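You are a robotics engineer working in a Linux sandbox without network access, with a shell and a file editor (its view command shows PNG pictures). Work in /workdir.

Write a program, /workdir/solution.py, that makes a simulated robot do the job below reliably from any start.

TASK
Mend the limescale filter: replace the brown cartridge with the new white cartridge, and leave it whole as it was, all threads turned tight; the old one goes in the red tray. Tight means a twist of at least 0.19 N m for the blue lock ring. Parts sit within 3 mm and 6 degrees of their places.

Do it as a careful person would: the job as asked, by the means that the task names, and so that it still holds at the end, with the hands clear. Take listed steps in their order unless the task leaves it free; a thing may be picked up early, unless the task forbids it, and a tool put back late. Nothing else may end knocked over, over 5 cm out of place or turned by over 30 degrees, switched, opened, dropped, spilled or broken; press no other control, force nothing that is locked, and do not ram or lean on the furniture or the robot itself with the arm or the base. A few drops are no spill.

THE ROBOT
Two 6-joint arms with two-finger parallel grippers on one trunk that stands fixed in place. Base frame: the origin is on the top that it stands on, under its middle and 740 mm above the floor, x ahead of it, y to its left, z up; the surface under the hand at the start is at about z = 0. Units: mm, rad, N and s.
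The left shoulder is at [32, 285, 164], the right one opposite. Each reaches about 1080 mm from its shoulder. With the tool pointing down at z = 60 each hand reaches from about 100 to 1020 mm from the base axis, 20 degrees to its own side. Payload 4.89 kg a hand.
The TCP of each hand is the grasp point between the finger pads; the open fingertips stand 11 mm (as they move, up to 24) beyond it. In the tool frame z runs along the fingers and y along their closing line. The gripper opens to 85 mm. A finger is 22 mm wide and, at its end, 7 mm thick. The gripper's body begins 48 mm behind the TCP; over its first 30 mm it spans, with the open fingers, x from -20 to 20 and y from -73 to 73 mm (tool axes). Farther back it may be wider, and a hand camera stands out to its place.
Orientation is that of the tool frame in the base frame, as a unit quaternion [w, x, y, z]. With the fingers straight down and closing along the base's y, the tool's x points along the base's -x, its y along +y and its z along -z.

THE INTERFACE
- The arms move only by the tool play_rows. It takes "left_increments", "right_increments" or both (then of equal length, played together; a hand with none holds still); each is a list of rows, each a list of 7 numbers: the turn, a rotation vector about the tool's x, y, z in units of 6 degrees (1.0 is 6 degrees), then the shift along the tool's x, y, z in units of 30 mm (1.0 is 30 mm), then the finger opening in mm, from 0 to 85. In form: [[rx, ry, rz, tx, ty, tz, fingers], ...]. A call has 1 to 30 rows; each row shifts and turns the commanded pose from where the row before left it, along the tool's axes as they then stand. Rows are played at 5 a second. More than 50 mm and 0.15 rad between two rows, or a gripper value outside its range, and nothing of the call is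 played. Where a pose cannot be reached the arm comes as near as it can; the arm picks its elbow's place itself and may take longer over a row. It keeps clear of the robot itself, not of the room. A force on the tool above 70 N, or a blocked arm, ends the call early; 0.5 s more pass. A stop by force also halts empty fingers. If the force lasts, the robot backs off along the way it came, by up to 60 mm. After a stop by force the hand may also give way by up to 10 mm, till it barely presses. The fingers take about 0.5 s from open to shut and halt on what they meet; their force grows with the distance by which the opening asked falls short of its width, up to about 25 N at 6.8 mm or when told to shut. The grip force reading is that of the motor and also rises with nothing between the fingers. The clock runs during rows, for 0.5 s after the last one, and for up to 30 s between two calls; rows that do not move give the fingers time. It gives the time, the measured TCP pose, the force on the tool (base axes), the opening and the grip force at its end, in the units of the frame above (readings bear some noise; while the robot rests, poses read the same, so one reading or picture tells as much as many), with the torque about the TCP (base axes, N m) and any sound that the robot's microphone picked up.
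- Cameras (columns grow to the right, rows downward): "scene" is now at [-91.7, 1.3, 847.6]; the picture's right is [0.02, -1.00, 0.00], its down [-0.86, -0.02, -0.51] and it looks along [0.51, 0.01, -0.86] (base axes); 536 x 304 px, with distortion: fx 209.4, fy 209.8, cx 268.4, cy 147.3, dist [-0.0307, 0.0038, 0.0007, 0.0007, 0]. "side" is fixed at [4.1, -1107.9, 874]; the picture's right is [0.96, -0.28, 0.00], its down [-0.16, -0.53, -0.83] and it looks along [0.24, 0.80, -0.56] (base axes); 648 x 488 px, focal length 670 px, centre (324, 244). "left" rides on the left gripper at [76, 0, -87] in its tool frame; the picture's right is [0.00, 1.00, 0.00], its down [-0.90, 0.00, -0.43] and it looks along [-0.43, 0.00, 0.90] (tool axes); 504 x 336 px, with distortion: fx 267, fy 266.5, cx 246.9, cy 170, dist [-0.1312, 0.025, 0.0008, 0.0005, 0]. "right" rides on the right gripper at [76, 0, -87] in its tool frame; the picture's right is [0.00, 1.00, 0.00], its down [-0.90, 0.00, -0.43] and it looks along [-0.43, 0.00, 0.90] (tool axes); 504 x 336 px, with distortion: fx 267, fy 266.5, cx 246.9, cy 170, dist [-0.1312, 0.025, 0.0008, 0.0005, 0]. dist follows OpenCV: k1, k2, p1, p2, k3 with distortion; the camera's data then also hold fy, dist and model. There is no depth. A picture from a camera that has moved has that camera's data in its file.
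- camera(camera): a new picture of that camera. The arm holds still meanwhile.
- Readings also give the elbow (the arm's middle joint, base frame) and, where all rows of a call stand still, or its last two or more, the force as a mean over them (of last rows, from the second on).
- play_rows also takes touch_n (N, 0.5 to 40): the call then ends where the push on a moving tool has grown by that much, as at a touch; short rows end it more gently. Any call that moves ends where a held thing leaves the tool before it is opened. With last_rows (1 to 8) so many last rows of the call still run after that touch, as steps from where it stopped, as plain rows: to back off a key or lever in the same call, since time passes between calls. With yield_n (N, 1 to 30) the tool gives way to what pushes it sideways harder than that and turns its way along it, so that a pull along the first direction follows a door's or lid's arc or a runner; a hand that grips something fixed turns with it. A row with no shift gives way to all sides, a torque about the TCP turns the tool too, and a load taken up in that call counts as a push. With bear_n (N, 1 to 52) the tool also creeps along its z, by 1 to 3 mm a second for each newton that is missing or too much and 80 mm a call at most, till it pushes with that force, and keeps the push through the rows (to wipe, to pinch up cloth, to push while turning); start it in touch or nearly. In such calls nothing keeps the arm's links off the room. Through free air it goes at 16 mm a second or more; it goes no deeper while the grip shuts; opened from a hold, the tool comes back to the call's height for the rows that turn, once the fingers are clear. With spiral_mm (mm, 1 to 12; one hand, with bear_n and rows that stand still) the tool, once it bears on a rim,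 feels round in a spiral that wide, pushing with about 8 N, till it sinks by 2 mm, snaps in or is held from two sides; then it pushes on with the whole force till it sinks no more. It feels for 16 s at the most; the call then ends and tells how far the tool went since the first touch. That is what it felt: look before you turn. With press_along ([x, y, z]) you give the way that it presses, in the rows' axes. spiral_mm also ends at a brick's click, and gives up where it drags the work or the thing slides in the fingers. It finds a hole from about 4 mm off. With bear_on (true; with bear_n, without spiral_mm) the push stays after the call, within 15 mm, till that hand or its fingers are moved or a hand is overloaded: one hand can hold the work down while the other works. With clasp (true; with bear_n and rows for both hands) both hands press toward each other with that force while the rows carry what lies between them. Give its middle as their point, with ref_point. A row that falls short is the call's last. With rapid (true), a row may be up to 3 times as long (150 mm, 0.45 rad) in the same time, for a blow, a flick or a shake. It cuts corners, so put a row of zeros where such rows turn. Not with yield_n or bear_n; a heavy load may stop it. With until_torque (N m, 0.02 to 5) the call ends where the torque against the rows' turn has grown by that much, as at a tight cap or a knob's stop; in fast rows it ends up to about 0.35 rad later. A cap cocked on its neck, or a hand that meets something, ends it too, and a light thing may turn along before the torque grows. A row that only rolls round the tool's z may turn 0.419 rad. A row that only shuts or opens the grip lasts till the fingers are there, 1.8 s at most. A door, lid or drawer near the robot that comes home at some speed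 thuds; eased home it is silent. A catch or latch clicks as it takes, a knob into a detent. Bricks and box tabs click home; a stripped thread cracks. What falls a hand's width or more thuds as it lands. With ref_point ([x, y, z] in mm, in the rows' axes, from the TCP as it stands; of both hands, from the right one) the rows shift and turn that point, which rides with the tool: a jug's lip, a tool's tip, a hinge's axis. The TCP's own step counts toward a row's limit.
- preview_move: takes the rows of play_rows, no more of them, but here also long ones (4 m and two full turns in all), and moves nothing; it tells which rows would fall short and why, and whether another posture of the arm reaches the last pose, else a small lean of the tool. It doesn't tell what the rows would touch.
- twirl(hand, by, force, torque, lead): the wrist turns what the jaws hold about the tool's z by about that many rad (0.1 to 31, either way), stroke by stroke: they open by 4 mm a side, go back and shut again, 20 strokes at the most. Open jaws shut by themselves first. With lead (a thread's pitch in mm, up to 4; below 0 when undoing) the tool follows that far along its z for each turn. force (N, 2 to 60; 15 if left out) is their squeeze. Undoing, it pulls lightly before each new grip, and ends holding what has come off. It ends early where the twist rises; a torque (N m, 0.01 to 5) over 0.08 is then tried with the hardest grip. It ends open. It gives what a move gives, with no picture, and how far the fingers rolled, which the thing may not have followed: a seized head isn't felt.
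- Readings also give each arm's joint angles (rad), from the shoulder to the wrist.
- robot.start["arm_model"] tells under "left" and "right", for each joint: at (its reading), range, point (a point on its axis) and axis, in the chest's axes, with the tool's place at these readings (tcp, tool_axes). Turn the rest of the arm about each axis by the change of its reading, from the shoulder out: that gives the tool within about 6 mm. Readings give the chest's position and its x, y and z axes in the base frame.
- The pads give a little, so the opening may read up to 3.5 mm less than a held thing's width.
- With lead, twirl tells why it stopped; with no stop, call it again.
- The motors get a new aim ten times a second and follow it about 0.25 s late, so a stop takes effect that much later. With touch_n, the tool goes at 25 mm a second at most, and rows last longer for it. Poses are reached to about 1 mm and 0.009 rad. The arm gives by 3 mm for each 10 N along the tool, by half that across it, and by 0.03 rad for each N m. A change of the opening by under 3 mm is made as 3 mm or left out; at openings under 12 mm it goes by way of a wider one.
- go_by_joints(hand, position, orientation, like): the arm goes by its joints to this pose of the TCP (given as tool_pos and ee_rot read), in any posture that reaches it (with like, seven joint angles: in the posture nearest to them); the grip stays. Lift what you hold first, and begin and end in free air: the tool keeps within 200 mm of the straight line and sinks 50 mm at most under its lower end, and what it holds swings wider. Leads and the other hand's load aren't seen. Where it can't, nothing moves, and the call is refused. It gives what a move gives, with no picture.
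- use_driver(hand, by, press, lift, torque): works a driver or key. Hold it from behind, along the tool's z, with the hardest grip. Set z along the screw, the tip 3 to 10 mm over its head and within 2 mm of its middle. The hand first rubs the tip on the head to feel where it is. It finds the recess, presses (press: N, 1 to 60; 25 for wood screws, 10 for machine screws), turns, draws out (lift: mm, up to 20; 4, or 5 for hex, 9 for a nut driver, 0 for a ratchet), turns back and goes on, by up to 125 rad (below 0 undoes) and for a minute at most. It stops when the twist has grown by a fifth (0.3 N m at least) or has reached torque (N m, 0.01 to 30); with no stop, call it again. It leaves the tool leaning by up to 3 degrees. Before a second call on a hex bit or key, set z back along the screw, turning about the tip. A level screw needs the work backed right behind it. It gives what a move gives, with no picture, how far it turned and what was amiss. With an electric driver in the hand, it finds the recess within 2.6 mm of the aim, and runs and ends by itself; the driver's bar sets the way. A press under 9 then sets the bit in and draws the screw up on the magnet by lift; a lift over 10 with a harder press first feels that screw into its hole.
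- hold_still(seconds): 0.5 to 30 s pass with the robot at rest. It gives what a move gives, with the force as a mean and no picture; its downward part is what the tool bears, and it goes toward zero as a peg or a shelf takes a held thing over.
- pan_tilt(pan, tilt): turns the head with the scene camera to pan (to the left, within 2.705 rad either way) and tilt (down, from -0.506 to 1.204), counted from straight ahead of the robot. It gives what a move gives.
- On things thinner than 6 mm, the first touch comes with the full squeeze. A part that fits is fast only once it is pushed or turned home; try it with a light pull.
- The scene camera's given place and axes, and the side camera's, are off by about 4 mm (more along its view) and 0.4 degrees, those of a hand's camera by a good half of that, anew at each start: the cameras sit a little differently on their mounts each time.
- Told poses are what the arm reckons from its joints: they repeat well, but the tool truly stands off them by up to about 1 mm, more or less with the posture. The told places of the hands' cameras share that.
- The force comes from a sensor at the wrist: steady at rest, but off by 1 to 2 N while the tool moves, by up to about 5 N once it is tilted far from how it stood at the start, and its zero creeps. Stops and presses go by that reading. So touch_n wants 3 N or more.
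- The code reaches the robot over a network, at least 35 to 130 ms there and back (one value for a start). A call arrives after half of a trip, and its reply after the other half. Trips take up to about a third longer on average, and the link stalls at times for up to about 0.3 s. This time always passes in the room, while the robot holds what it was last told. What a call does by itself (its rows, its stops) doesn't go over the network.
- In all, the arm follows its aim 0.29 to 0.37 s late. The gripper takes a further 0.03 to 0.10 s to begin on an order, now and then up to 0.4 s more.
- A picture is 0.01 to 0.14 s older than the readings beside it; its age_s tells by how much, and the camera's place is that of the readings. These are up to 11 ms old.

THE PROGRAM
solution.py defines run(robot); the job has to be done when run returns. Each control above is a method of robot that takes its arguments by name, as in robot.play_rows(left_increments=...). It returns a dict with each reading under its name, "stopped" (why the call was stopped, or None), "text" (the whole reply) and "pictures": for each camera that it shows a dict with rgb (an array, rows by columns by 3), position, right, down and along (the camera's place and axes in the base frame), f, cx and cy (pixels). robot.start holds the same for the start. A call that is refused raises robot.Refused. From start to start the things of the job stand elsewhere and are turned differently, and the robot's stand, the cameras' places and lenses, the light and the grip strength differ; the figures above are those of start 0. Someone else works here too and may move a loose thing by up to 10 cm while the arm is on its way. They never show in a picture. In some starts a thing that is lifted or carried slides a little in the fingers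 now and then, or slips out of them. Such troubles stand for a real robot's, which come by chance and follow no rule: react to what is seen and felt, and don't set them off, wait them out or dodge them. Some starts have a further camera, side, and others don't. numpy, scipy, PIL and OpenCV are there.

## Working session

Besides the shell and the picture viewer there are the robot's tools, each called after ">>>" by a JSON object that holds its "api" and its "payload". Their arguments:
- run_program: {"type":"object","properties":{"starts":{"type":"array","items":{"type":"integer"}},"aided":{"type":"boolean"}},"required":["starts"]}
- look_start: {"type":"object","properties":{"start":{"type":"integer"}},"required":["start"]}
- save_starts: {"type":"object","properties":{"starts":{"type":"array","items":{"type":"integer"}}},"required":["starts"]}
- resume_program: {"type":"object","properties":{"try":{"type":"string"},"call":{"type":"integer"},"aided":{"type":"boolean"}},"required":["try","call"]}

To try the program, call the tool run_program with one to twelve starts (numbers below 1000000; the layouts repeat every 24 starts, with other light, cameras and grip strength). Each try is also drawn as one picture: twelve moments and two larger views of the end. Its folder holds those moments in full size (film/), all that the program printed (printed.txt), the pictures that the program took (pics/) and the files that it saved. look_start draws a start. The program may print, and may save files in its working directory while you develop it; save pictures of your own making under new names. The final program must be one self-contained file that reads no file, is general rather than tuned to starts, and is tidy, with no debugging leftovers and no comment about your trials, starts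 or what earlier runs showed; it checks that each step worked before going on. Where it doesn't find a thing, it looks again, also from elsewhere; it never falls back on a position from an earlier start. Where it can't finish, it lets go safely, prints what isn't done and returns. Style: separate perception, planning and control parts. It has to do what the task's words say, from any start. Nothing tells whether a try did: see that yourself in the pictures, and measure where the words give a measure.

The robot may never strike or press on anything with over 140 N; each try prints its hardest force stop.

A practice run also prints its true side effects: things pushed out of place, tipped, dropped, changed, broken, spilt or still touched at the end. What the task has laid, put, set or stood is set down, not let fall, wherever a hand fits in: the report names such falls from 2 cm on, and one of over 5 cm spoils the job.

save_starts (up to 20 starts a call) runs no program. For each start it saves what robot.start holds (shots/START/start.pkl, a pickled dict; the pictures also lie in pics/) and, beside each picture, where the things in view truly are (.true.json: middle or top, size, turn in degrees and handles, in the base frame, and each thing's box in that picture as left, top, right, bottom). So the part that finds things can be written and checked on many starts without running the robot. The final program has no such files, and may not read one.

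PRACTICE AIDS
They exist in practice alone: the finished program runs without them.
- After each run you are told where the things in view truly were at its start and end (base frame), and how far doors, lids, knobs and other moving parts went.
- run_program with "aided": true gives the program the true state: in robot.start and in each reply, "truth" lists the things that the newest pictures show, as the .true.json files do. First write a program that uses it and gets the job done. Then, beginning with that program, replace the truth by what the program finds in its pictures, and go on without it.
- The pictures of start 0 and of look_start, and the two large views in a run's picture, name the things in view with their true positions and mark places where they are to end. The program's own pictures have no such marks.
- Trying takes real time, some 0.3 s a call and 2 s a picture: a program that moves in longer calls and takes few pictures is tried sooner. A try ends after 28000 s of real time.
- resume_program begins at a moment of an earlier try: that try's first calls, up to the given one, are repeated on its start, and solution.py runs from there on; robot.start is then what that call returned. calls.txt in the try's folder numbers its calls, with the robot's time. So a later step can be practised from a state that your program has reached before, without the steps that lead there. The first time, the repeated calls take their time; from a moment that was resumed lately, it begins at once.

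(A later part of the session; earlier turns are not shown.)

```bash
cd /workdir/dev && cat p5b_parts.py
```

```text
class Handler:
    """Finds, takes and puts down the loose parts, and keeps track of where they are."""

    def __init__(self, cell):
        self.cell = cell
        self.on_head = [OLD, DOME]
        self.sightings = {}             # where each part was last known to be
        self.fallen = set()             # parts that have not been in a hand since they fell
        self.tray = None

    # ---- finding ----

    def note_tray(self, blob):
        planner = self.cell.planner
        self.tray = at(blob.place, TRAY_FLOOR)
        planner.forget_clutter(self.tray, 100.0, 70.0)
        planner.set_obstacle("tray", [at(self.tray, TRAY_RIM) + r * toward(a) for r in (65, 85) for a in range(0, 360, 10)])

    def find_tray(self):
        self.note_tray(self.cell.search("red tray", find_tray, self.tray, 210.0, "red", TRAY_RIM, 90.0, 190.0))

    @staticmethod
    def finder(part):
        return find_dome if part is DOME else lambda view, near: find_cartridge(view, part, near)

    def note(self, part, sighting):
        self.sightings[part] = sighting
        self.cell.note_part(part, sighting)

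    def set_on_head(self, part, is_on):
        self.on_head = [other for other in self.on_head if other is not part] + [part] * is_on
        self.cell.note_head(top=max([SPIGOT_Z] + [SEAT_Z + other.length for other in self.on_head]))

    def find_part(self, part):
        hint = self.sightings.get(part)
        patch = ("blue", 12.0, 40.0, 90.0) if part is DOME else (part.bands[0].colour, 45.0, 12.0, 50.0)
        self.note(part, self.cell.search(part.name, self.finder(part), hint and hint.foot, 200.0, *patch))
        log('found', part.name, self.sightings[part])  #D

    def height_on_head(self, part, guess):
        """How high the part's foot (of the dome: its ring's) stands over the seat, or None if it is not on the head."""
        cell = self.cell
        for turn in range(2):
            cell.find_head(other_side=turn > 0)
            z, support = foot_height(cell.view, part, cell.plate.xy, SEAT_Z + guess)
            log('   on head?', part.name, '%.1f sup %.2f' % (z - SEAT_Z, support))  #D
            if support > 0.45:
                return z - SEAT_Z
        return None

    def find_fallen(self, part, near):
        self.set_on_head(part, False)
        self.fallen.add(part)
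        self.sightings[part] = Sighting(at(near, 0), UP, 0.0)
        self.find_part(part)

    def recover(self, part):
        """After a part has left the fingers: gets the hand clear, and finds the part and what it may have knocked off."""
        cell, arm = self.cell, self.cell.arm
        below = arm.place
        arm.set_fingers(OPEN)
        arm.feel(shifted(arm.pose, 70.0 * UP), 4.0, 6.0)
        if self.height_on_head(part, 5.0 * (part is DOME)) is not None:
            self.set_on_head(part, True)
        else:
            self.find_fallen(part, below)
            for other in list(self.on_head):
                if self.height_on_head(other, 0.0) is None:
                    self.find_fallen(other, cell.plate.xy)

    # ---- taking ----

    def grip(self, part, pose, sighting):
        """From the approach pose, goes in and shuts the fingers. Backs out if they do not get the part."""
        arm = self.cell.arm
        start = arm.pose
        span = part.length if hold_of(pose, sighting.foot, sighting.axis).roll else part.width
        opening = min(OPEN, span + (26.0 if sighting.axis[2] > 0.9 else 18.0))
        arm.set_fingers(opening)
        arm.move(drawn_back(pose, 45.0))
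        arm.settle()
        went_in = arm.feel(pose, 4.0, 3.5)
        if not went_in and np.linalg.norm(arm.place - pose.p) < 9.0:
            went_in = arm.move(drawn_back(arm.pose, 2.0))
        if went_in and arm.grip(span):
            arm.part, arm.hold = part, hold_of(arm.measured(), sighting.foot, sighting.axis)
            log('gripped', part.name, arm.side, 'w %.1f' % arm.width, 'yaw %.0f' % pose.yaw, np.array(arm.hold), 'F', arm.force, 'off', arm.place - pose.p)  #D
            self.cell.note_part(part, None)
            self.fallen.discard(part)
            return True
        log('missed', part.name, went_in, arm.width, arm.place, pose.p)  #D
        arm.set_fingers(opening)
        arm.move(start, shift=20.0)
        return False

    def lift(self, pose, by):
        """Lifts the part from where it was gripped, and farther by what it has slid in the fingers."""
        arm = self.cell.arm
        arm.move(shifted(pose, by * UP), shift=15.0)
        slid = self.check_hold()
        if slid:
            arm.move(shifted(pose, (by + slid) * UP), shift=15.0)

    def take(self, part, errand):
        """Gets the part into a hand that can go on to the errand. False if it sits fast on the head."""
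        if part in self.on_head:
            return self.draw_out(part, errand)
        self.pick_up(part, errand)
        return True

    def draw_out(self, part, errand):
        cell = self.cell
        lift = (SEAT_Z + NEW.length if part is DOME else SPIGOT_Z) - SEAT_Z + 20.0
        for _ in range(5):
            foot = at(cell.plate.xy, SEAT_Z)
            taking = Errand(upright_grips(part, foot, lift), load_spheres(OPEN), ("head",))
            poses = cell.approach(taking, errand) or cell.approach(taking)
            if poses is None:
                raise Trouble(f"no hand gets at the {part.name}")
            arm = cell.arm
            plate = find_plate(cell.look(), foot)
            if plate is None or apart(plate.xy, foot) > 8.0:
                cell.find_head()
                continue
            cell.note_head(plate)
            log('head err', plate.xy - tr('head')[:2], 'yaw %.1f' % plate.yaw, len(plate.holes))  #D
            foot = at(plate.xy, SEAT_Z)
            pose = poses[1]._replace(p=foot + part.grip * UP)
            if self.grip(part, pose, Sighting(foot, UP, 1.0)):
                if not arm.feel(shifted(pose, 20.0 * UP), 1.5, 6.0):
                    log('stuck', arm.force, arm.place)  #D
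                    arm.move(pose)
                    arm.release()
                    arm.move(shifted(pose, 60.0 * UP))
                    return False
                self.lift(pose, lift)
                self.set_on_head(part, False)
                return True
        raise Trouble(f"the fingers did not get the {part.name}")

    def sight_closely(self, part, known):
        """Looks again from the approach pose. Gives the part if it still is about as known, else finds it anew."""
        seen = self.finder(part)(self.cell.look(), known.foot)
        if seen is None:
            self.find_part(part)
            return None
        self.note(part, seen)
        log('saw', part.name, 'err', seen.foot + seen.axis * (43 if part is DOME else 38) - tr(part.name if part is not DOME else 'dome'), 'support %.2f' % seen.support)  #D
        return seen if np.linalg.norm(seen.foot - known.foot) < 14.0 and seen.axis @ known.axis > 0.97 else None

    def pick_up(self, part, errand):
        """Takes a loose part from above. A lying one is stood up first, a far one is brought nearer."""
        cell = self.cell
        styles = [SLANTED, PLUMB] + [ENDWISE] * (part.length < OPEN)
        for _ in range(12):
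            known = self.sightings[part]
            if known.axis[2] < 0.9:
                self.stand_up(part, known, styles)
                continue
            taking = Errand(upright_grips(part, known.foot, 40.0), load_spheres(part.width + 26.0), (part.name, "tray"))
            goes_on = cell.approach(taking, errand)
            poses = goes_on or cell.approach(taking)
            if poses is None:
                raise Trouble(f"no hand gets at the {part.name}")
            seen = self.sight_closely(part, known)
            if seen and self.grip(part, poses[1]._replace(p=seen.foot + part.grip * UP), seen):
                self.lift(cell.arm.pose, 40.0)
                if goes_on:
                    return
                self.put_on_table(MIDDLE)
        raise Trouble(f"the {part.name} could not be picked up")

    def stand_up(self, part, known, styles):
        """Stands a lying part on its foot. Where there is no room for that grip, lays it in the open instead.

        The styles are tried in their order; one that misses goes to the end of the list.
        """
        cell = self.cell
        for style in styles:
            skip = (part.name, "low clutter") + ("tray",) * (style is not SLANTED)
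            opening = OPEN if style is ENDWISE else part.width + 18.0
            taking = Errand(lying_grips(part, known.foot, known.axis, style), load_spheres(opening), skip)
            poses = cell.approach(taking, least=8.0 if style is SLANTED else -math.inf)
            if poses:
                break
        else:
            raise Trouble(f"no hand gets at the lying {part.name}")
        planned = poses[1]
        seen = self.sight_closely(part, known)
        if seen is None:
            return
        pose = min((way[1] for way in lying_grips(part, seen.foot, seen.axis, style)),
                   key=lambda pose: abs(pose.tilt - planned.tilt) + abs(wrap(pose.yaw - planned.yaw)))
        pose = pose._replace(yaw=planned.yaw + wrap(pose.yaw - planned.yaw))
        if not self.grip(part, pose, seen):
            styles.sort(key=lambda other: other is style)
            return
        self.lift(pose, 75.0)
        styles.sort(key=lambda other: other is not SLANTED)
        self.put_on_table(seen.foot if style is SLANTED else MIDDLE, lying=style is not SLANTED)

    # ---- putting down ----

    def check_hold(self, view=None):
        """Measures whether the held part has slid or swung in the fingers, and gives how far its foot has moved."""
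        arm = self.cell.arm
        hold = None if arm.hold.roll else find_in_hand(view or self.cell.look(), arm.part, arm.place, arm.axes, arm.hold)
        log('in hand', arm.part.name, np.array(arm.hold), '->', None if hold is None else np.array(hold), 'true centre', arm.axes.T @ (tr(arm.part.name if arm.part is not DOME else 'dome') - arm.place))  #D
        moved = 0.0 if hold is None else np.linalg.norm(held_at(hold)[0] - held_at(arm.hold)[0])
        if moved < 2.5:
            return 0.0
        log('   hold changed', np.array(arm.hold), np.array(hold))  #D
        arm.hold = hold
        return moved

    def stance(self, lying):
        """The hold by which the tool is placed: that of the held part, or one that leaves it on its side."""
        arm = self.cell.arm
        foot, axis = held_at(arm.hold)
        return Hold(0.0, (foot + axis * arm.part.length / 2)[2] + arm.part.width / 2, 0.0) if lying else arm.hold

    def ways_down(self, place, lift, lying):
        """Ways to put the held part on a place; a lying one is laid so that the hand can stand it up from there."""
        planner, arm = self.cell.planner, self.cell.arm

        def can_stand_up(pose):
            foot, axis = (tool_axes(pose.yaw, pose.tilt) @ vector for vector in held_at(arm.hold))
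            grips = lying_grips(arm.part, pose.p + foot, axis, SLANTED)
            return any(merit > GOOD_ROOM + 3 for merit, _ in planner.rank(arm.side, grips, load_spheres(OPEN)))

        return [way for way in set_downs(self.stance(lying), place, lift) if not lying or can_stand_up(way[1])]

    def set_down(self, place, lift, skip=(), lying=False, slack=4.5):
        """Lowers the held part onto this place and lets go. False unless it comes to rest, at most `slack` too high."""
        cell, arm = self.cell, self.cell.arm
        part = arm.part
        poses = cell.reach(self.ways_down(place, lift, lying), skip)
        if poses is None:
            return False
        above = poses[0]
        self.check_hold()
        down = holding_pose(self.stance(lying), place, above.yaw)
        arm.move(shifted(down, (lift - 15.0) * UP), shift=15.0)
        touched = not arm.feel(shifted(down, -34.0 * UP), 2.0, 3.0)
        log('set down', part.name, touched, 'dz %.1f' % (arm.place[2] - down.p[2]), arm.force)  #D
        if touched and arm.place[2] > down.p[2] + 3.0:
            self.check_hold()
        if not touched or arm.place[2] > holding_pose(self.stance(lying), place, above.yaw).p[2] + slack + 4.5 * lying:
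            arm.move(above, shift=15.0)
            return False
        foot, axis = held_at(arm.hold)
        self.note(part, Sighting(arm.place + arm.axes @ foot, arm.axes @ axis, 0.0))
        arm.release()
        arm.move(drawn_back(arm.pose, 60.0), shift=15.0)
        return True

    def put_on_table(self, near, lying=False):
        cell, arm = self.cell, self.cell.arm

        def errand(spot):
            return Errand(self.ways_down(spot, 40.0, lying), arm.load(), ())

        for spot, slack in zip(cell.free_spot(near, errand), (4.5, 4.5, 20.0, 20.0, 40.0, 40.0)):
            log('spot', spot)  #D
            if self.set_down(spot, 40.0, lying=lying, slack=slack):
                return
        raise Trouble(f"there is no free place for the {arm.part.name}")

    def tray_errand(self, part):
        hold = Hold(0.0, part.grip, 0.0)
        return Errand(set_downs(hold, self.tray, 70.0), load_spheres(part.width, part, hold), ("tray",))

    def head_errand(self, part):
        hold = Hold(0.0, part.grip, 0.0)
        entry = NEW.length if part is DOME else SPIGOT_Z - SEAT_Z
        return Errand(seatings(hold, at(self.cell.plate.xy, SEAT_Z), entry), load_spheres(part.width, part, hold), ("head",))

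    def put_in_tray(self):
        """Stands the held part in the tray; where that fails, on the table."""
        cell = self.cell
        for _ in range(4):
            if cell.reach(set_downs(cell.arm.hold, self.tray, 70.0), ("tray",)) is None:
                break
            aim = self.tray
            seen = find_tray(cell.look(), aim) or cell.watch(find_tray, aim, 210.0)
            log('   tray seen', seen and seen.place - tr('tray'))  #D
            if seen is None:
                break
            self.note_tray(seen)
            if apart(self.tray, aim) < 15.0 and self.set_down(self.tray, 50.0, ("tray",)):
                return
        self.put_on_table(MIDDLE)

    def is_in_tray(self, part):
        self.find_tray()
        seen = self.finder(part)(self.cell.view, self.sightings[part].foot)
        if seen is None:
            self.find_part(part)
        else:
            self.note(part, seen)
        seen = self.sightings[part]
        middle = seen.foot + seen.axis * part.length / 2
        log('in tray?', middle, self.tray)  #D
        return apart(middle, self.tray) < 50.0 and (seen.axis[2] > 0.97 or middle[2] < TRAY_RIM)

    def put_on_head(self):
        """Puts the held part down over what stands on the head; if that fails or the part has slid, on the table."""
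        cell, arm = self.cell, self.cell.arm
        part, entry = arm.part, cell.head_top - SEAT_Z
        for _ in range(4):
            seat = at(cell.plate.xy, SEAT_Z)
            poses = cell.reach(seatings(arm.hold, seat, entry), ("head",))
            if poses is None:
                break
            view = cell.look()
            self.check_hold(view)
            if abs(arm.hold.grip - part.grip) > 14.0 or abs(arm.hold.tilt) > 8.0:
                break
            plate = find_plate(view, seat) or cell.watch(find_plate, seat, 260.0)
            if plate is None:
                break
            cell.note_head(plate)
            log('head err', plate.xy - tr('head')[:2], 'yaw %.1f' % plate.yaw, len(plate.holes))  #D
            if cell.view is view and apart(plate.xy, seat) < 8.0 and self.lower(at(plate.xy, SEAT_Z), poses[0].yaw, entry):
                arm.release()
                arm.move(drawn_back(arm.pose, 70.0), shift=15.0)
                return self.set_on_head(part, True)
        self.put_on_table(cell.plate.xy)
        cell.find_head()

    def lower(self, seat, yaw, entry):
        """Lowers the held part, working it past the rims that it meets. Lifts it again unless it reaches the seat."""
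        arm = self.cell.arm

        def seated():
            return holding_pose(arm.hold, seat, yaw)

        def gap():
            return arm.place[2] - seated().p[2]

        arm.move(shifted(seated(), (entry + 8.0) * UP), shift=15.0)
        arm.settle()
        arm.feel(shifted(seated(), -8.0 * UP), 1.8, 3.5)
        log('lower', arm.part.name, 'short %.1f' % gap(), 'F', arm.force)  #D
        if gap() > 2.0:
            arm.feel(shifted(seated(), -8.0 * UP), 1.8, 5.0)
            log('   again short %.1f' % gap(), 'F', arm.force)  #D
        for _ in range(3):
            if gap() > 2.5:
                self.check_hold()
            if gap() > 2.5 and apart(arm.place, seated().p) < 6.0:
                arm.work_down()
                log('   spiral short %.1f' % gap(), 'F', arm.force, 'off', (arm.place - seated().p)[:2], arm.reply['stopped'])  #D
        if gap() > 2.5:
            arm.move(raised(arm.pose, seated().p[2] + entry + 8.0), shift=10.0)
            return False
        return True
```

```bash
cd /workdir/dev && cat p5c_job.py dbg.py x3.py build.sh an.sh lg.sh
```

```text
# ======================================================================================
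# The job
# ======================================================================================

TIGHT = 0.28            # the twist that the ring has to show, well over the 0.19 asked for
FULL_RUN = 360.0 * TURNS


class Job:
    """The steps of the repair. Each checks its result and tries again where it can."""

    def __init__(self, robot):
        self.cell = Cell(robot)
        self.parts = Handler(self.cell)

    def steps(self):
        return [("find the parts", self.take_stock),
                ("undo the lock ring", self.undo_ring),
                ("set the dome aside", self.set_dome_aside),
                ("put the brown cartridge in the red tray", self.discard_old),
                ("fit the white cartridge", lambda: self.fit(NEW)),
                ("put the dome back", lambda: self.fit(DOME)),
                ("tighten the lock ring", self.close_up),
                ("clear the hands", self.cell.rest)]

    def persist(self, attempt, failure):
        """Repeats an attempt till it reports success; a part that slips out is found again."""
        for _ in range(7):
            try:
                if attempt():
                    return
            except Slipped as slip:
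                log('SLIPPED', slip.part.name, self.cell.arm.place)  #D
                self.parts.recover(slip.part)
        raise Trouble(failure)

    def take_stock(self):
        self.cell.wake()
        self.cell.survey()
        self.cell.find_head()
        self.parts.find_part(NEW)
        self.parts.find_tray()

    def break_loose(self):
        """Turns the ring off its seat. A head that turns along is turned back, and then held down harder."""
        cell = self.cell
        for press in (6.0, 9.0, 12.0):
            hand = RingHand(cell, RING_Z, undoing=True)
            yaw = cell.plate.yaw
            hand.take(press)
            log('F', hand.arm.force, 'w', hand.arm.width)  #D
            hand.turn(8.0, step=2.0)
            log('   break %.2f' % hand.resistance(), hand.arm.force)  #D
            hand.turn(22.0)
            twist = hand.release_twist()
            log('   loose? twist= %.2f' % twist)  #D
            if twist < 0.18:
                return hand
            hand.leave()
            cell.find_head()
            log('   head turned %.1f' % (cell.plate.yaw - yaw))  #D
            if cell.plate.yaw - yaw < 10.0:
                return RingHand(cell, RING_Z, undoing=True)
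            hand = RingHand(cell, RING_Z, undoing=False)
            hand.take(press=0.0)
            hand.turn(cell.plate.yaw - yaw, step=3.0)
            hand.leave()
        raise Trouble("the head turns along with the lock ring")

    def undo_ring(self, height=0.0):
        """Unscrews the ring, which stands this high over its seat."""
        hand = RingHand(self.cell, RING_Z + height, undoing=True) if height else self.break_loose()
        while hand.turned < FULL_RUN * (1.05 - height / (PITCH * TURNS)) or not hand.lifts_freely():
            if hand.turned > 2 * FULL_RUN:
                raise Trouble("the lock ring does not come off")
            hand.take(press=3.0)
            hand.turn()
            log('   turned %.0f tw %.2f' % (hand.turned, hand.resistance()), hand.arm.force)  #D
        hand.leave()

    def set_dome_aside(self):
        parts = self.parts

        def attempt():
            if DOME in parts.on_head:
                if not parts.take(DOME, parts.head_errand(DOME)):
                    self.undo_ring(height=PITCH * (TURNS - 0.5))
                    return False
                parts.put_on_table(self.cell.plate.xy)
            return True

        self.persist(attempt, "the dome does not come off")

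    def discard_old(self):
        parts = self.parts

        def attempt():
            if OLD not in parts.on_head and OLD not in parts.fallen and parts.is_in_tray(OLD):
                return True
            if parts.take(OLD, parts.tray_errand(OLD)):
                parts.put_in_tray()
            return False

        try:
            self.persist(attempt, "the brown cartridge does not get into the tray")
        except Trouble:
            if OLD not in parts.fallen or not parts.is_in_tray(OLD):    # one that fell into the tray may stay there
                raise

    def fit(self, part):
        parts = self.parts

        def attempt():
            if part is DOME and NEW not in parts.on_head:
                self.fit(NEW)
            if part in parts.on_head:
                expected = PITCH * TURNS * (part is DOME)       # the dome's ring rests on the top of its thread
                height = parts.height_on_head(part, expected)
                if height is None:
                    parts.find_fallen(part, self.cell.plate.xy)
                elif abs(height - expected) < 3.0:
                    return True
            if parts.take(part, parts.head_errand(part)):
                parts.put_on_head()
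            return False

        self.persist(attempt, f"the {part.name} does not sit on the head")

    def tighten_ring(self):
        """Runs the ring down its thread, then turns it on in small steps till it shows the twist."""
        hand = RingHand(self.cell, RING_Z + PITCH * TURNS, undoing=False)
        runs_freely = True
        while hand.turned < 2 * FULL_RUN:
            if runs_freely and hand.turned < FULL_RUN - 60.0:
                hand.take(press=3.0)
                runs_freely = hand.turn(FULL_RUN - 50.0 - hand.turned, until_torque=0.35)
                log('   turned %.0f tw %.2f' % (hand.turned, hand.resistance()), hand.arm.force, runs_freely)  #D
                continue
            hand.take(press=5.0, stroke=40.0)
            readings = [0.0]
            while len(readings) <= 14 and hand.stroke_left() > 1.0 and np.mean(readings[-2:]) < 1.3 * TIGHT:
                hand.turn(4.0 if readings[-1] < 0.5 * TIGHT else 2.0, step=2.0)
                readings.append(hand.resistance())
            twist = hand.release_twist()
            log('   turned %.0f' % hand.turned, np.round(readings, 2).tolist(), 'twist %.2f' % twist)  #D
            if twist >= TIGHT:
                hand.leave()
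                return
            runs_freely = twist < 0.5 * TIGHT
        raise Trouble("the lock ring does not take")

    def close_up(self):
        def attempt():
            self.tighten_ring()
            height = self.parts.height_on_head(DOME, 0.0)
            if height is not None and height > 3.5:
                self.undo_ring(min(height, PITCH * TURNS))
            return height is not None and height <= 3.5

        self.persist(attempt, "the lock ring does not go home")

    def give_up(self):
        """Stands down what a hand holds, and takes the hands away."""
        cell = self.cell
        try:
            if cell.holding():
                self.parts.put_on_table(MIDDLE)
            cell.rest()
        except Trouble as trouble:
            print(f"While clearing up: {trouble}.")


def run(robot):
    robot = Spy(robot)  #D
    job = Job(robot)
    steps = job.steps()
    for index, (name, step) in enumerate(steps):
        try:
            log('==', name)  #D
            step()
        except Trouble as trouble:
            log('TROUBLE', trouble)  #D
            job.give_up()
            print(f"Stopped: {trouble}. Not done: {', '.join(name for name, _ in steps[index:])}.")
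            return
    print("Done.")

import pickle, time
np.set_printoptions(precision=1, suppress=True, linewidth=200)
TRUTH = {}; CLOCK = [0, 0.0]; LOG = open('log.txt', 'w')
NAMES = dict(head='limescale filter head', new='white cartridge', old='brown cartridge', dome='clear filter dome', ring='blue lock ring', tray='red tray', stand='cartridge stand')
def log(*a): print('%3d %4.0f' % tuple(CLOCK), *a, file=LOG, flush=True)
def save(name, x): pickle.dump(name == 'survey' and x[1:] or x, open(name + '.pkl', 'wb'))
def note_truth(r):
    for t in r.get('truth', []) or []:
        old = TRUTH.get(t['name']); TRUTH[t['name']] = t
        if old and 'centre' in t and (np.abs(np.subtract(old['centre'], t['centre'])).max() > 1.5 or abs(old.get('tilt', 0) - t.get('tilt', 0)) > 1.5):
            log('      truth', t['name'], t['centre'], 'yaw', t['yaw'], 'tilt', t.get('tilt'))
def tr(k):
    t = TRUTH.get(NAMES.get(k, k)); return np.array(t['centre'], float) if t else np.full(3, np.nan)
class Spy:
    def __init__(self, robot):
        self._r = robot; self.start = robot.start; self.Refused = robot.Refused; note_truth(robot.start)
    def __getattr__(self, name):
        def call(**k):
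            r = getattr(self._r, name)(**k); CLOCK[0] += 1; CLOCK[1] = r.get('time', CLOCK[1]); note_truth(r)
            for l in r.get('text', '').split('\n'):
                if any(w in l.lower() for w in ('sound', 'heard', 'thud', 'click', 'crack')): log('      text', l)
            return r
        return call

import random as _r
RNG = _r.Random(); INJ = dict(left=3, p=0.3, skip_tighten=True, parts=None)
_follow = Arm.follow
def follow(self, poses, **options):
    if self.part is not None and INJ['left'] > 0 and not options and len(poses) >= 3 and RNG.random() < INJ['p'] * (1.6 if self.part is DOME else 1):
        INJ['left'] -= 1
        poses = poses[:30]; k = RNG.randrange(len(poses))
        stretch = poses[:k + 3]; stretch += [stretch[-1]] * (k + 5 - len(stretch))
        rows, aims = self._rows(stretch[:30])
        for row in rows[k:k + 3]: row[6] = self.part.width + 7
        log('INJECT stop ', self.part.name, 'row', k, 'of', len(poses), poses[k].p, 'hold', np.array(self.hold))
        self._read(self.robot.play_rows(**{self.side + '_increments': rows}))
        self.pose, self._aim = stretch[:30][-1], aims[-1]
        self.wait(); self._check_hold()
        return False
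    return _follow(self, poses, **options)
Arm.follow = follow
if INJ['skip_tighten']: Job.close_up = lambda self: None
#!/bin/bash
# build.sh [final | extra files...]
cd /workdir/dev
P="p0_base.py p1a_cam.py p1b_fit.py p1c_plate.py p1d_find.py p2_plan.py p3_ctrl.py p4_cell.py p5a_ring.py p5b_parts.py p5c_job.py"
if [ "$1" = final ]; then cat $P | grep -v '#D$' > ../solution.py
else cat $P dbg.py "$@" > ../solution.py; fi
python3 -m py_compile ../solution.py && wc -l ../solution.py
#!/bin/bash
for d in /workdir/runs/$1_start*; do echo "## $(basename $d)"; grep -E "stop |missed|SLIPPED|hold changed|lower dome|again|spiral|twist|no way|refuses|TROUBLE|stuck|text|break|on head. dome|candidate.*candidate" $d/log.txt | grep -v "twist 0.0\|twist -0" | sed 's/np.float64//g; s/dome with the lock ring/dome/; s/stopped in row//; s/; the commanded pose is now the measured one//' | cut -c1-${W:-130}; done
#!/bin/bash
# lg.sh run_start [pattern-to-drop]
grep -v "truth\|   turned .* tw \|ring seen\|head err\|in hand\|candidate\|confirm\|saw \|${2:-zzzz}" /workdir/runs/$1/log.txt | sed 's/np.float64//g; s/dome with the lock ring/dome/' | cut -c1-${W:-170}
```

```bash
cd /workdir/dev && sed -i 's/skip_tighten=True/skip_tighten=False/' x3.py && ./build.sh x3.py
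```

```text
2017 ../solution.py
```

>>> {"api": "run_program", "payload": {"starts": [34,35,37,39,41,42,43,45], "aided": true}}

```text
start 34: the program ran to its end; ended at 1021 s after 683 calls; force stops 0; side effects: none; picture: runs/026_start34/film.png
truly, at the start (base frame, mm): limescale filter head middle [270.0, 8.0, 29.0], turned -36.0 degrees; white cartridge middle [294.0, 229.0, 46.0], turned -50.0 degrees; clear filter dome middle [270.0, 8.0, 85.0], turned -36.0 degrees; blue lock ring middle [270.0, 8.0, 52.0], turned -36.0 degrees; brown cartridge middle [270.0, 8.0, 80.0], turned -36.0 degrees; scale scrap top [317.0, -269.0, 4.0], turned -107.0 degrees; limescale filter leaflet middle [564.0, -365.0, 133.0], turned -78.0 degrees; blue pyjama top middle [549.0, 368.0, 23.0], its own corners (two of the hem, then the upper outer ends) [[460.0, 348.0, 2.0], [530.0, 289.0, 15.0], [604.0, 280.0, 11.0], [514.0, 469.0, 1.0]], the middle of its top edge [656.0, 334.0, 14.0], 24% lying open; red tray middle [317.0, -269.0, 15.0], turned -107.0 degrees; cartridge stand middle [252.0, 196.0, 10.0], turned -93.0 degrees
truly, at the end (base frame, mm): limescale filter head middle [262.0, 8.0, 29.0], turned 39.0 degrees; white cartridge middle [262.0, 8.0, 80.0], turned -51.0 degrees; clear filter dome middle [262.0, 9.0, 85.0], turned 82.0 degrees; blue lock ring middle [262.0, 8.0, 52.0], turned 125.0 degrees; brown cartridge middle [317.0, -270.0, 42.0], turned 46.0 degrees; scale scrap top [317.0, -269.0, 4.0], turned -107.0 degrees; muddy handkerchief middle [-253.0, -832.0, 21.0], its own corners [[-133.0, -752.0, 21.0], [-326.0, -712.0, 21.0], [-367.0, -907.0, 21.0], [-174.0, -947.0, 21.0]], 100% lying open
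Done.

start 35: the program ran to its end; ended at 760 s after 519 calls; force stops 0; side effects: none; picture: runs/026_start35/film.png
truly, at the start (base frame, mm): limescale filter head middle [452.0, -92.0, 29.0], turned -123.0 degrees; white cartridge middle [369.0, 252.0, 38.0], turned -57.0 degrees; clear filter dome middle [452.0, -92.0, 85.0], turned -123.0 degrees; blue lock ring middle [452.0, -92.0, 52.0], turned -123.0 degrees; brown cartridge middle [452.0, -92.0, 80.0], turned -123.0 degrees; scale scrap top [281.0, -264.0, 4.0], turned -98.0 degrees; limescale filter leaflet middle [644.0, -373.0, 133.0], turned -89.0 degrees; cartridge stand middle [280.0, 204.0, 10.0], turned -122.0 degrees; blue pyjama top middle [598.0, 418.0, 23.0], its own corners (two of the hem, then the upper outer ends) [[510.0, 398.0, 2.0], [580.0, 339.0, 15.0], [654.0, 330.0, 11.0], [563.0, 519.0, 1.0]], the middle of its top edge [706.0, 385.0, 14.0], 24% lying open
truly, at the end (base frame, mm): limescale filter head middle [455.0, -91.0, 29.0], turned -123.0 degrees; white cartridge middle [456.0, -91.0, 80.0], turned -55.0 degrees; clear filter dome middle [456.0, -91.0, 85.0], turned -124.0 degrees; blue lock ring middle [455.0, -91.0, 52.0], turned -17.0 degrees; brown cartridge middle [281.0, -263.0, 42.0], turned -122.0 degrees; scale scrap top [281.0, -264.0, 4.0], turned -98.0 degrees; muddy handkerchief middle [-202.0, -782.0, 21.0], its own corners [[-83.0, -702.0, 21.0], [-276.0, -662.0, 21.0], [-317.0, -857.0, 21.0], [-124.0, -897.0, 21.0]], 100% lying open
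Done.

start 37: the program ran to its end; ended at 883 s after 648 calls; force stops 9, the hardest at 92 N; side effects: scale bowl is still touched; picture: runs/026_start37/film.png
truly, at the start (base frame, mm): limescale filter head middle [219.0, 83.0, 29.0], turned -115.0 degrees; white cartridge middle [234.0, 242.0, 46.0], turned 162.0 degrees; clear filter dome middle [219.0, 83.0, 85.0], turned -115.0 degrees; blue lock ring middle [219.0, 83.0, 52.0], turned -115.0 degrees; brown cartridge middle [219.0, 83.0, 80.0], turned -115.0 degrees; scale scrap top [220.0, -144.0, 4.0], turned -92.0 degrees; blue pyjama top middle [499.0, 468.0, 23.0], its own corners (two of the hem, then the upper outer ends) [[410.0, 448.0, 2.0], [480.0, 389.0, 15.0], [554.0, 380.0, 11.0], [464.0, 569.0, 1.0]], the middle of its top edge [606.0, 434.0, 14.0], 24% lying open; limescale filter leaflet middle [506.0, -298.0, 133.0], turned -101.0 degrees; cartridge stand middle [253.0, 265.0, 10.0], turned -66.0 degrees; red tray middle [220.0, -144.0, 15.0], turned -92.0 degrees
truly, at the end (base frame, mm): limescale filter head middle [360.0, 39.0, 29.0], turned -167.0 degrees; white cartridge middle [360.0, 39.0, 80.0], turned 104.0 degrees; clear filter dome middle [358.0, 40.0, 86.0], turned 165.0 degrees; blue lock ring middle [360.0, 39.0, 57.0], turned 105.0 degrees; brown cartridge middle [220.0, -145.0, 42.0], turned -115.0 degrees; scale scrap top [220.0, -144.0, 4.0], turned -92.0 degrees; red tray middle [220.0, -144.0, 15.0], turned -92.0 degrees; cartridge stand middle [253.0, 265.0, 10.0], turned -66.0 degrees; limescale filter leaflet middle [506.0, -298.0, 133.0], turned -101.0 degrees; muddy handkerchief middle [-303.0, -732.0, 21.0], its own corners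 [[-183.0, -652.0, 21.0], [-376.0, -612.0, 21.0], [-417.0, -807.0, 21.0], [-224.0, -847.0, 21.0]], 100% lying open; yellow soap middle [-25.0, 195.0, 11.0], turned -81.0 degrees
While clearing up: there is no free place for the dome with the lock ring.
Stopped: there is no free place for the dome with the lock ring. Not done: put the dome back, tighten the lock ring, clear the hands.

start 39: the program ran to its end; ended at 634 s after 426 calls; force stops 0; side effects: scale cartridge is still touched; picture: runs/026_start39/film.png
truly, at the start (base frame, mm): limescale filter head middle [306.0, -38.0, 29.0], turned -82.0 degrees; white cartridge middle [228.0, 228.0, 14.0], turned 68.0 degrees; clear filter dome middle [306.0, -38.0, 85.0], turned -82.0 degrees; blue lock ring middle [306.0, -38.0, 52.0], turned -82.0 degrees; brown cartridge middle [306.0, -38.0, 80.0], turned -82.0 degrees; scale scrap top [292.0, -271.0, 4.0], turned -107.0 degrees; limescale filter leaflet middle [627.0, -422.0, 133.0], turned -87.0 degrees; blue pyjama top middle [599.0, 368.0, 23.0], its own corners (two of the hem, then the upper outer ends) [[510.0, 348.0, 2.0], [580.0, 289.0, 15.0], [654.0, 280.0, 11.0], [564.0, 469.0, 1.0]], the middle of its top edge [706.0, 334.0, 14.0], 24% lying open; red tray middle [292.0, -271.0, 15.0], turned -107.0 degrees; cartridge stand middle [311.0, 171.0, 10.0], turned -105.0 degrees
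truly, at the end (base frame, mm): limescale filter head middle [308.0, -38.0, 29.0], turned 31.0 degrees; white cartridge middle [228.0, 227.0, 89.0], turned 67.0 degrees; clear filter dome middle [400.0, -129.0, 43.0], turned 28.0 degrees; blue lock ring middle [399.0, -129.0, 10.0], turned -26.0 degrees; brown cartridge middle [293.0, -272.0, 42.0], turned 30.0 degrees; scale scrap top [292.0, -271.0, 4.0], turned -107.0 degrees; cartridge stand middle [311.0, 171.0, 10.0], turned -105.0 degrees; yellow soap middle [75.0, 95.0, 11.0], turned -81.0 degrees; blue pyjama top middle [599.0, 368.0, 23.0], its own corners (two of the hem, then the upper outer ends) [[510.0, 348.0, 2.0], [580.0, 289.0, 15.0], [654.0, 280.0, 11.0], [564.0, 469.0, 1.0]], the middle of its top edge [706.0, 334.0, 14.0], 24% lying open
While clearing up: there is no free place for the white cartridge.
Stopped: there is no free place for the white cartridge. Not done: fit the white cartridge, put the dome back, tighten the lock ring, clear the hands.

start 41: the program ran to its end; ended at 1040 s after 729 calls; force stops 0; side effects: none; picture: runs/026_start41/film.png
truly, at the start (base frame, mm): limescale filter head middle [210.0, -87.0, 29.0], turned -66.0 degrees; white cartridge middle [254.0, 242.0, 46.0], turned -1.0 degrees; clear filter dome middle [210.0, -87.0, 85.0], turned -66.0 degrees; blue lock ring middle [210.0, -87.0, 52.0], turned -66.0 degrees; brown cartridge middle [210.0, -87.0, 80.0], turned -66.0 degrees; scale scrap top [243.0, -288.0, 4.0], turned -68.0 degrees; limescale filter leaflet middle [521.0, -353.0, 133.0], turned -98.0 degrees; red tray middle [243.0, -288.0, 15.0], turned -68.0 degrees; blue pyjama top middle [498.0, 418.0, 23.0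], its own corners (two of the hem, then the upper outer ends) [[410.0, 398.0, 2.0], [480.0, 339.0, 15.0], [554.0, 330.0, 11.0], [463.0, 519.0, 1.0]], the middle of its top edge [606.0, 385.0, 14.0], 24% lying open; cartridge stand middle [259.0, 188.0, 10.0], turned -54.0 degrees; wet flannel middle [347.0, -780.0, 35.0], its own corners [[474.0, -762.0, 23.0], [386.0, -757.0, 23.0], [201.0, -811.0, 23.0], [393.0, -874.0, 24.0]], 49% lying open
truly, at the end (base frame, mm): limescale filter head middle [212.0, -87.0, 29.0], turned -67.0 degrees; white cartridge middle [212.0, -87.0, 80.0], turned 134.0 degrees; clear filter dome middle [212.0, -86.0, 85.0], turned -71.0 degrees; blue lock ring middle [212.0, -87.0, 52.0], turned 4.0 degrees; brown cartridge middle [243.0, -290.0, 42.0], turned -66.0 degrees; scale scrap top [243.0, -288.0, 4.0], turned -68.0 degrees; muddy handkerchief middle [-302.0, -782.0, 21.0], its own corners [[-183.0, -702.0, 21.0], [-376.0, -662.0, 21.0], [-417.0, -857.0, 21.0], [-224.0, -897.0, 21.0]], 100% lying open
Done.

start 42: the program ran to its end; ended at 865 s after 621 calls; force stops 0; side effects: none; picture: runs/026_start42/film.png
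truly, at the start (base frame, mm): limescale filter head middle [225.0, 40.0, 29.0], turned -36.0 degrees; white cartridge middle [201.0, 232.0, 46.0], turned 60.0 degrees; clear filter dome middle [225.0, 40.0, 85.0], turned -36.0 degrees; blue lock ring middle [225.0, 40.0, 52.0], turned -36.0 degrees; brown cartridge middle [225.0, 40.0, 80.0], turned -36.0 degrees; scale scrap top [227.0, -246.0, 4.0], turned -81.0 degrees; blue pyjama top middle [449.0, 368.0, 23.0], its own corners (two of the hem, then the upper outer ends) [[360.0, 348.0, 2.0], [430.0, 289.0, 15.0], [504.0, 280.0, 11.0], [414.0, 469.0, 1.0]], the middle of its top edge [556.0, 334.0, 14.0], 24% lying open; limescale filter leaflet middle [487.0, -397.0, 133.0], turned -86.0 degrees; red tray middle [227.0, -246.0, 15.0], turned -81.0 degrees
truly, at the end (base frame, mm): limescale filter head middle [222.0, 37.0, 29.0], turned -160.0 degrees; white cartridge middle [222.0, 37.0, 80.0], turned 67.0 degrees; clear filter dome middle [222.0, 36.0, 85.0], turned -168.0 degrees; blue lock ring middle [222.0, 37.0, 52.0], turned -82.0 degrees; brown cartridge middle [226.0, -248.0, 42.0], turned -159.0 degrees; scale scrap top [227.0, -246.0, 4.0], turned -81.0 degrees; muddy handkerchief middle [-353.0, -832.0, 21.0], its own corners [[-233.0, -752.0, 21.0], [-426.0, -712.0, 21.0], [-467.0, -907.0, 21.0], [-274.0, -947.0, 21.0]], 100% lying open
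Done.

start 43: the program ran to its end; ended at 922 s after 671 calls; force stops 0; side effects: none; picture: runs/026_start43/film.png
truly, at the start (base frame, mm): limescale filter head middle [297.0, -36.0, 29.0], turned -60.0 degrees; white cartridge middle [245.0, 271.0, 38.0], turned 59.0 degrees; clear filter dome middle [297.0, -36.0, 85.0], turned -60.0 degrees; blue lock ring middle [297.0, -36.0, 52.0], turned -60.0 degrees; brown cartridge middle [297.0, -36.0, 80.0], turned -60.0 degrees; scale scrap top [236.0, -306.0, 4.0], turned -109.0 degrees; limescale filter leaflet middle [479.0, -363.0, 133.0], turned -86.0 degrees; red tray middle [236.0, -306.0, 15.0], turned -109.0 degrees; blue pyjama top middle [499.0, 418.0, 23.0], its own corners (two of the hem, then the upper outer ends) [[410.0, 398.0, 2.0], [480.0, 339.0, 15.0], [554.0, 330.0, 11.0], [464.0, 519.0, 1.0]], the middle of its top edge [606.0, 384.0, 14.0], 24% lying open
truly, at the end (base frame, mm): limescale filter head middle [297.0, -36.0, 29.0], turned -61.0 degrees; white cartridge middle [297.0, -36.0, 80.0], turned 45.0 degrees; clear filter dome middle [298.0, -36.0, 85.0], turned -166.0 degrees; blue lock ring middle [297.0, -36.0, 52.0], turned -47.0 degrees; brown cartridge middle [235.0, -306.0, 42.0], turned -59.0 degrees; scale scrap top [236.0, -306.0, 4.0], turned -109.0 degrees; muddy handkerchief middle [-303.0, -782.0, 21.0], its own corners [[-183.0, -702.0, 21.0], [-376.0, -662.0, 21.0], [-417.0, -857.0, 21.0], [-224.0, -897.0, 21.0]], 100% lying open
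Done.

start 45: the program ran to its end; ended at 1071 s after 813 calls; force stops 0; side effects: none; picture: runs/026_start45/film.png
truly, at the start (base frame, mm): limescale filter head middle [169.0, 20.0, 29.0], turned -118.0 degrees; white cartridge middle [293.0, 182.0, 14.0], turned -93.0 degrees; clear filter dome middle [169.0, 20.0, 85.0], turned -118.0 degrees; blue lock ring middle [169.0, 20.0, 52.0], turned -118.0 degrees; brown cartridge middle [169.0, 20.0, 80.0], turned -118.0 degrees; scale scrap top [259.0, -285.0, 4.0], turned -107.0 degrees; limescale filter leaflet middle [504.0, -359.0, 133.0], turned -94.0 degrees; blue pyjama top middle [499.0, 368.0, 23.0], its own corners (two of the hem, then the upper outer ends) [[410.0, 348.0, 2.0], [480.0, 289.0, 15.0], [554.0, 280.0, 11.0], [464.0, 469.0, 1.0]], the middle of its top edge [606.0, 334.0, 14.0], 24% lying open; red tray middle [259.0, -285.0, 15.0], turned -107.0 degrees
truly, at the end (base frame, mm): limescale filter head middle [170.0, 21.0, 29.0], turned -119.0 degrees; white cartridge middle [170.0, 21.0, 80.0], turned -108.0 degrees; clear filter dome middle [169.0, 20.0, 85.0], turned -121.0 degrees; blue lock ring middle [170.0, 21.0, 52.0], turned 34.0 degrees; brown cartridge middle [259.0, -286.0, 42.0], turned -120.0 degrees; scale scrap top [259.0, -285.0, 4.0], turned -107.0 degrees; muddy handkerchief middle [-303.0, -832.0, 21.0], its own corners [[-183.0, -752.0, 21.0], [-376.0, -712.0, 21.0], [-417.0, -907.0, 21.0], [-224.0, -947.0, 21.0]], 100% lying open
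Done.
```

```bash
cd /workdir && for s in 34 39 42 37; do echo "#### $s"; grep -E "truth limescale filter head|==|head turned|loose\?|INJECT|SLIPPED" runs/026_start$s/log.txt | cut -c1-150; done
```

```text
#### 34
  0    0 == find the parts
121  161 == undo the lock ring
163  212    loose? twist= 0.06
255  376 == set the dome aside
268  395 INJECT stop  dome with the lock ring row 5 of 6 [268.4  10.  201. ] hold [ 0.1 63.4 -0.   0. ]
270  400 SLIPPED dome with the lock ring [268.2  10.2 201. ]
305  447       truth limescale filter head [267.0, 13.0, 29.0] yaw 40.0 tilt 0
340  502 INJECT stop  dome with the lock ring row 2 of 6 [266.8  10.7 163. ] hold [-0.  63.2 -0.2  0. ]
342  506 SLIPPED dome with the lock ring [266.6  10.5 187.9]
406  600 INJECT stop  dome with the lock ring row 1 of 6 [265.1  11.4 150.3] hold [ 0.2 62.9 -0.1  0. ]
408  604 SLIPPED dome with the lock ring [265.3  11.3 175.8]
445  656       truth limescale filter head [269.0, 17.0, 29.0] yaw -91.0 tilt 0
451  667       truth limescale filter head [265.0, 17.0, 29.0] yaw -89.0 tilt 0
453  672       truth limescale filter head [262.0, 8.0, 29.0] yaw 38.0 tilt 0
481  712 == put the brown cartridge in the red tray
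514  753 == fit the white cartridge
542  791 == put the dome back
572  834 == tighten the lock ring
677 1004 == clear the hands
#### 39
  0    0 == find the parts
122  162 == undo the lock ring
164  215    loose? twist= 0.13
240  360 == set the dome aside
253  379 INJECT stop  dome with the lock ring row 3 of 6 [307.5 -37.5 175.7] hold [ 0.  63.4 -0.   0. ]
255  383 SLIPPED dome with the lock ring [307.3 -37.4 201.3]
292  434       truth limescale filter head [308.0, -36.0, 29.0] yaw 31.0 tilt 0
301  450       truth limescale filter head [307.0, -38.0, 29.0] yaw 31.0 tilt 0
328  489 == put the brown cartridge in the red tray
342  506 INJECT stop  brown cartridge row 3 of 10 [ 309.8 -140.9  136. ] hold [-0.6 57.9  0.   0. ]
344  512 SLIPPED brown cartridge [ 305.2 -193.4  136. ]
385  559 == fit the white cartridge
#### 42
  0    0 == find the parts
123  152 == undo the lock ring
171  209    loose? twist= 0.01
247  347 == set the dome aside
301  426 INJECT stop  dome with the lock ring row 0 of 6 [223.6  36.6 137.7] hold [-0.5 63.2  0.1  0. ]
303  430 SLIPPED dome with the lock ring [223.4  36.1 163.2]
334  471       truth limescale filter head [223.0, 35.0, 29.0] yaw -160.0 tilt 0
370  524 == put the brown cartridge in the red tray
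401  560 == fit the white cartridge
417  580 INJECT stop  white cartridge row 0 of 4 [230.9  67.6 147.7] hold [ 0.3 57.7  0.2  0. ]
419  583 SLIPPED white cartridge [225.3  46.3 132. ]
448  611 INJECT stop  white cartridge row 1 of 3 [234.1  77.2 158.6] hold [-1.6 60.6  0.3  0. ]
450  615 SLIPPED white cartridge [222.4  79.3 158.2]
490  656 == put the dome back
512  688 == tighten the lock ring
615  848 == clear the hands
#### 37
  0    0 == find the parts
120  153 == undo the lock ring
158  197    loose? twist= 0.13
234  342 == set the dome aside
247  361 INJECT stop  dome with the lock ring row 1 of 6 [219.3  83.7 150.3] hold [-0.3 63.7 -0.1  0. ]
249  365 SLIPPED dome with the lock ring [219.4  83.5 176.2]
331  481       truth limescale filter head [221.0, 86.0, 29.0] yaw -111.0 tilt 0
342  500       truth limescale filter head [217.0, 82.0, 29.0] yaw -110.0 tilt 0
367  535 == put the brown cartridge in the red tray
400  574 == fit the white cartridge
409  588 INJECT stop  white cartridge row 2 of 3 [233.8 242.4 105.4] hold [ 0.  58.  -0.1  0. ]
411  592 SLIPPED white cartridge [233.7 242.1 107.9]
450  638 == put the dome back
459  650 INJECT stop  dome with the lock ring row 2 of 3 [330.6  17.7 103.2] hold [ 0.1 63.4 -0.1  0. ]
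504  757       truth limescale filter head [217.0, 86.0, 29.0] yaw -108.0 tilt 0
505  760       truth limescale filter head [214.0, 89.0, 98.0] yaw -106.0 tilt 1
507  761       truth limescale filter head [257.0, 84.0, 130.0] yaw -104.0 tilt 3
509  763       truth limescale filter head [258.0, 83.0, 134.0] yaw -104.0 tilt 3
512  765       truth limescale filter head [258.0, 82.0, 179.0] yaw -104.0 tilt 3
514  767       truth limescale filter head [258.0, 84.0, 178.0] yaw -104.0 tilt 3
517  769       truth limescale filter head [259.0, 82.0, 288.0] yaw -104.0 tilt 3
522  775       truth limescale filter head [460.0, 194.0, 138.0] yaw -104.0 tilt 1
524  777       truth limescale filter head [461.0, 192.0, 137.0] yaw -104.0 tilt 1
527  779       truth limescale filter head [456.0, 192.0, 179.0] yaw -104.0 tilt 3
529  781       truth limescale filter head [454.0, 192.0, 178.0] yaw -104.0 tilt 3
532  782       truth limescale filter head [455.0, 191.0, 288.0] yaw -104.0 tilt 3
537  788       truth limescale filter head [338.0, 103.0, 178.0] yaw -164.0 tilt 4
539  790       truth limescale filter head [338.0, 101.0, 178.0] yaw -164.0 tilt 4
542  793       truth limescale filter head [348.0, 81.0, 29.0] yaw -164.0 tilt 0
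551  801       truth limescale filter head [377.0, 66.0, 29.0] yaw -164.0 tilt 0
560  808       truth limescale filter head [352.0, 76.0, 29.0] yaw -166.0 tilt 0
569  815       truth limescale filter head [375.0, 68.0, 29.0] yaw -168.0 tilt 0
578  824       truth limescale filter head [575.0, 189.0, 29.0] yaw -168.0 tilt 0
587  832       truth limescale filter head [570.0, 227.0, 29.0] yaw -168.0 tilt 0
596  842       truth limescale filter head [369.0, 0.0, 29.0] yaw -167.0 tilt 0
605  849       truth limescale filter head [374.0, -2.0, 29.0] yaw -167.0 tilt 0
614  856       truth limescale filter head [378.0, 7.0, 29.0] yaw -166.0 tilt 0
621  862       truth limescale filter head [378.0, 9.0, 29.0] yaw -165.0 tilt 0
623  863       truth limescale filter head [374.0, 21.0, 29.0] yaw -165.0 tilt 0
632  870       truth limescale filter head [370.0, 29.0, 30.0] yaw -166.0 tilt 1
636  874       truth limescale filter head [369.0, 29.0, 29.0] yaw -167.0 tilt 0
641  877       truth limescale filter head [360.0, 38.0, 30.0] yaw -167.0 tilt 1
```

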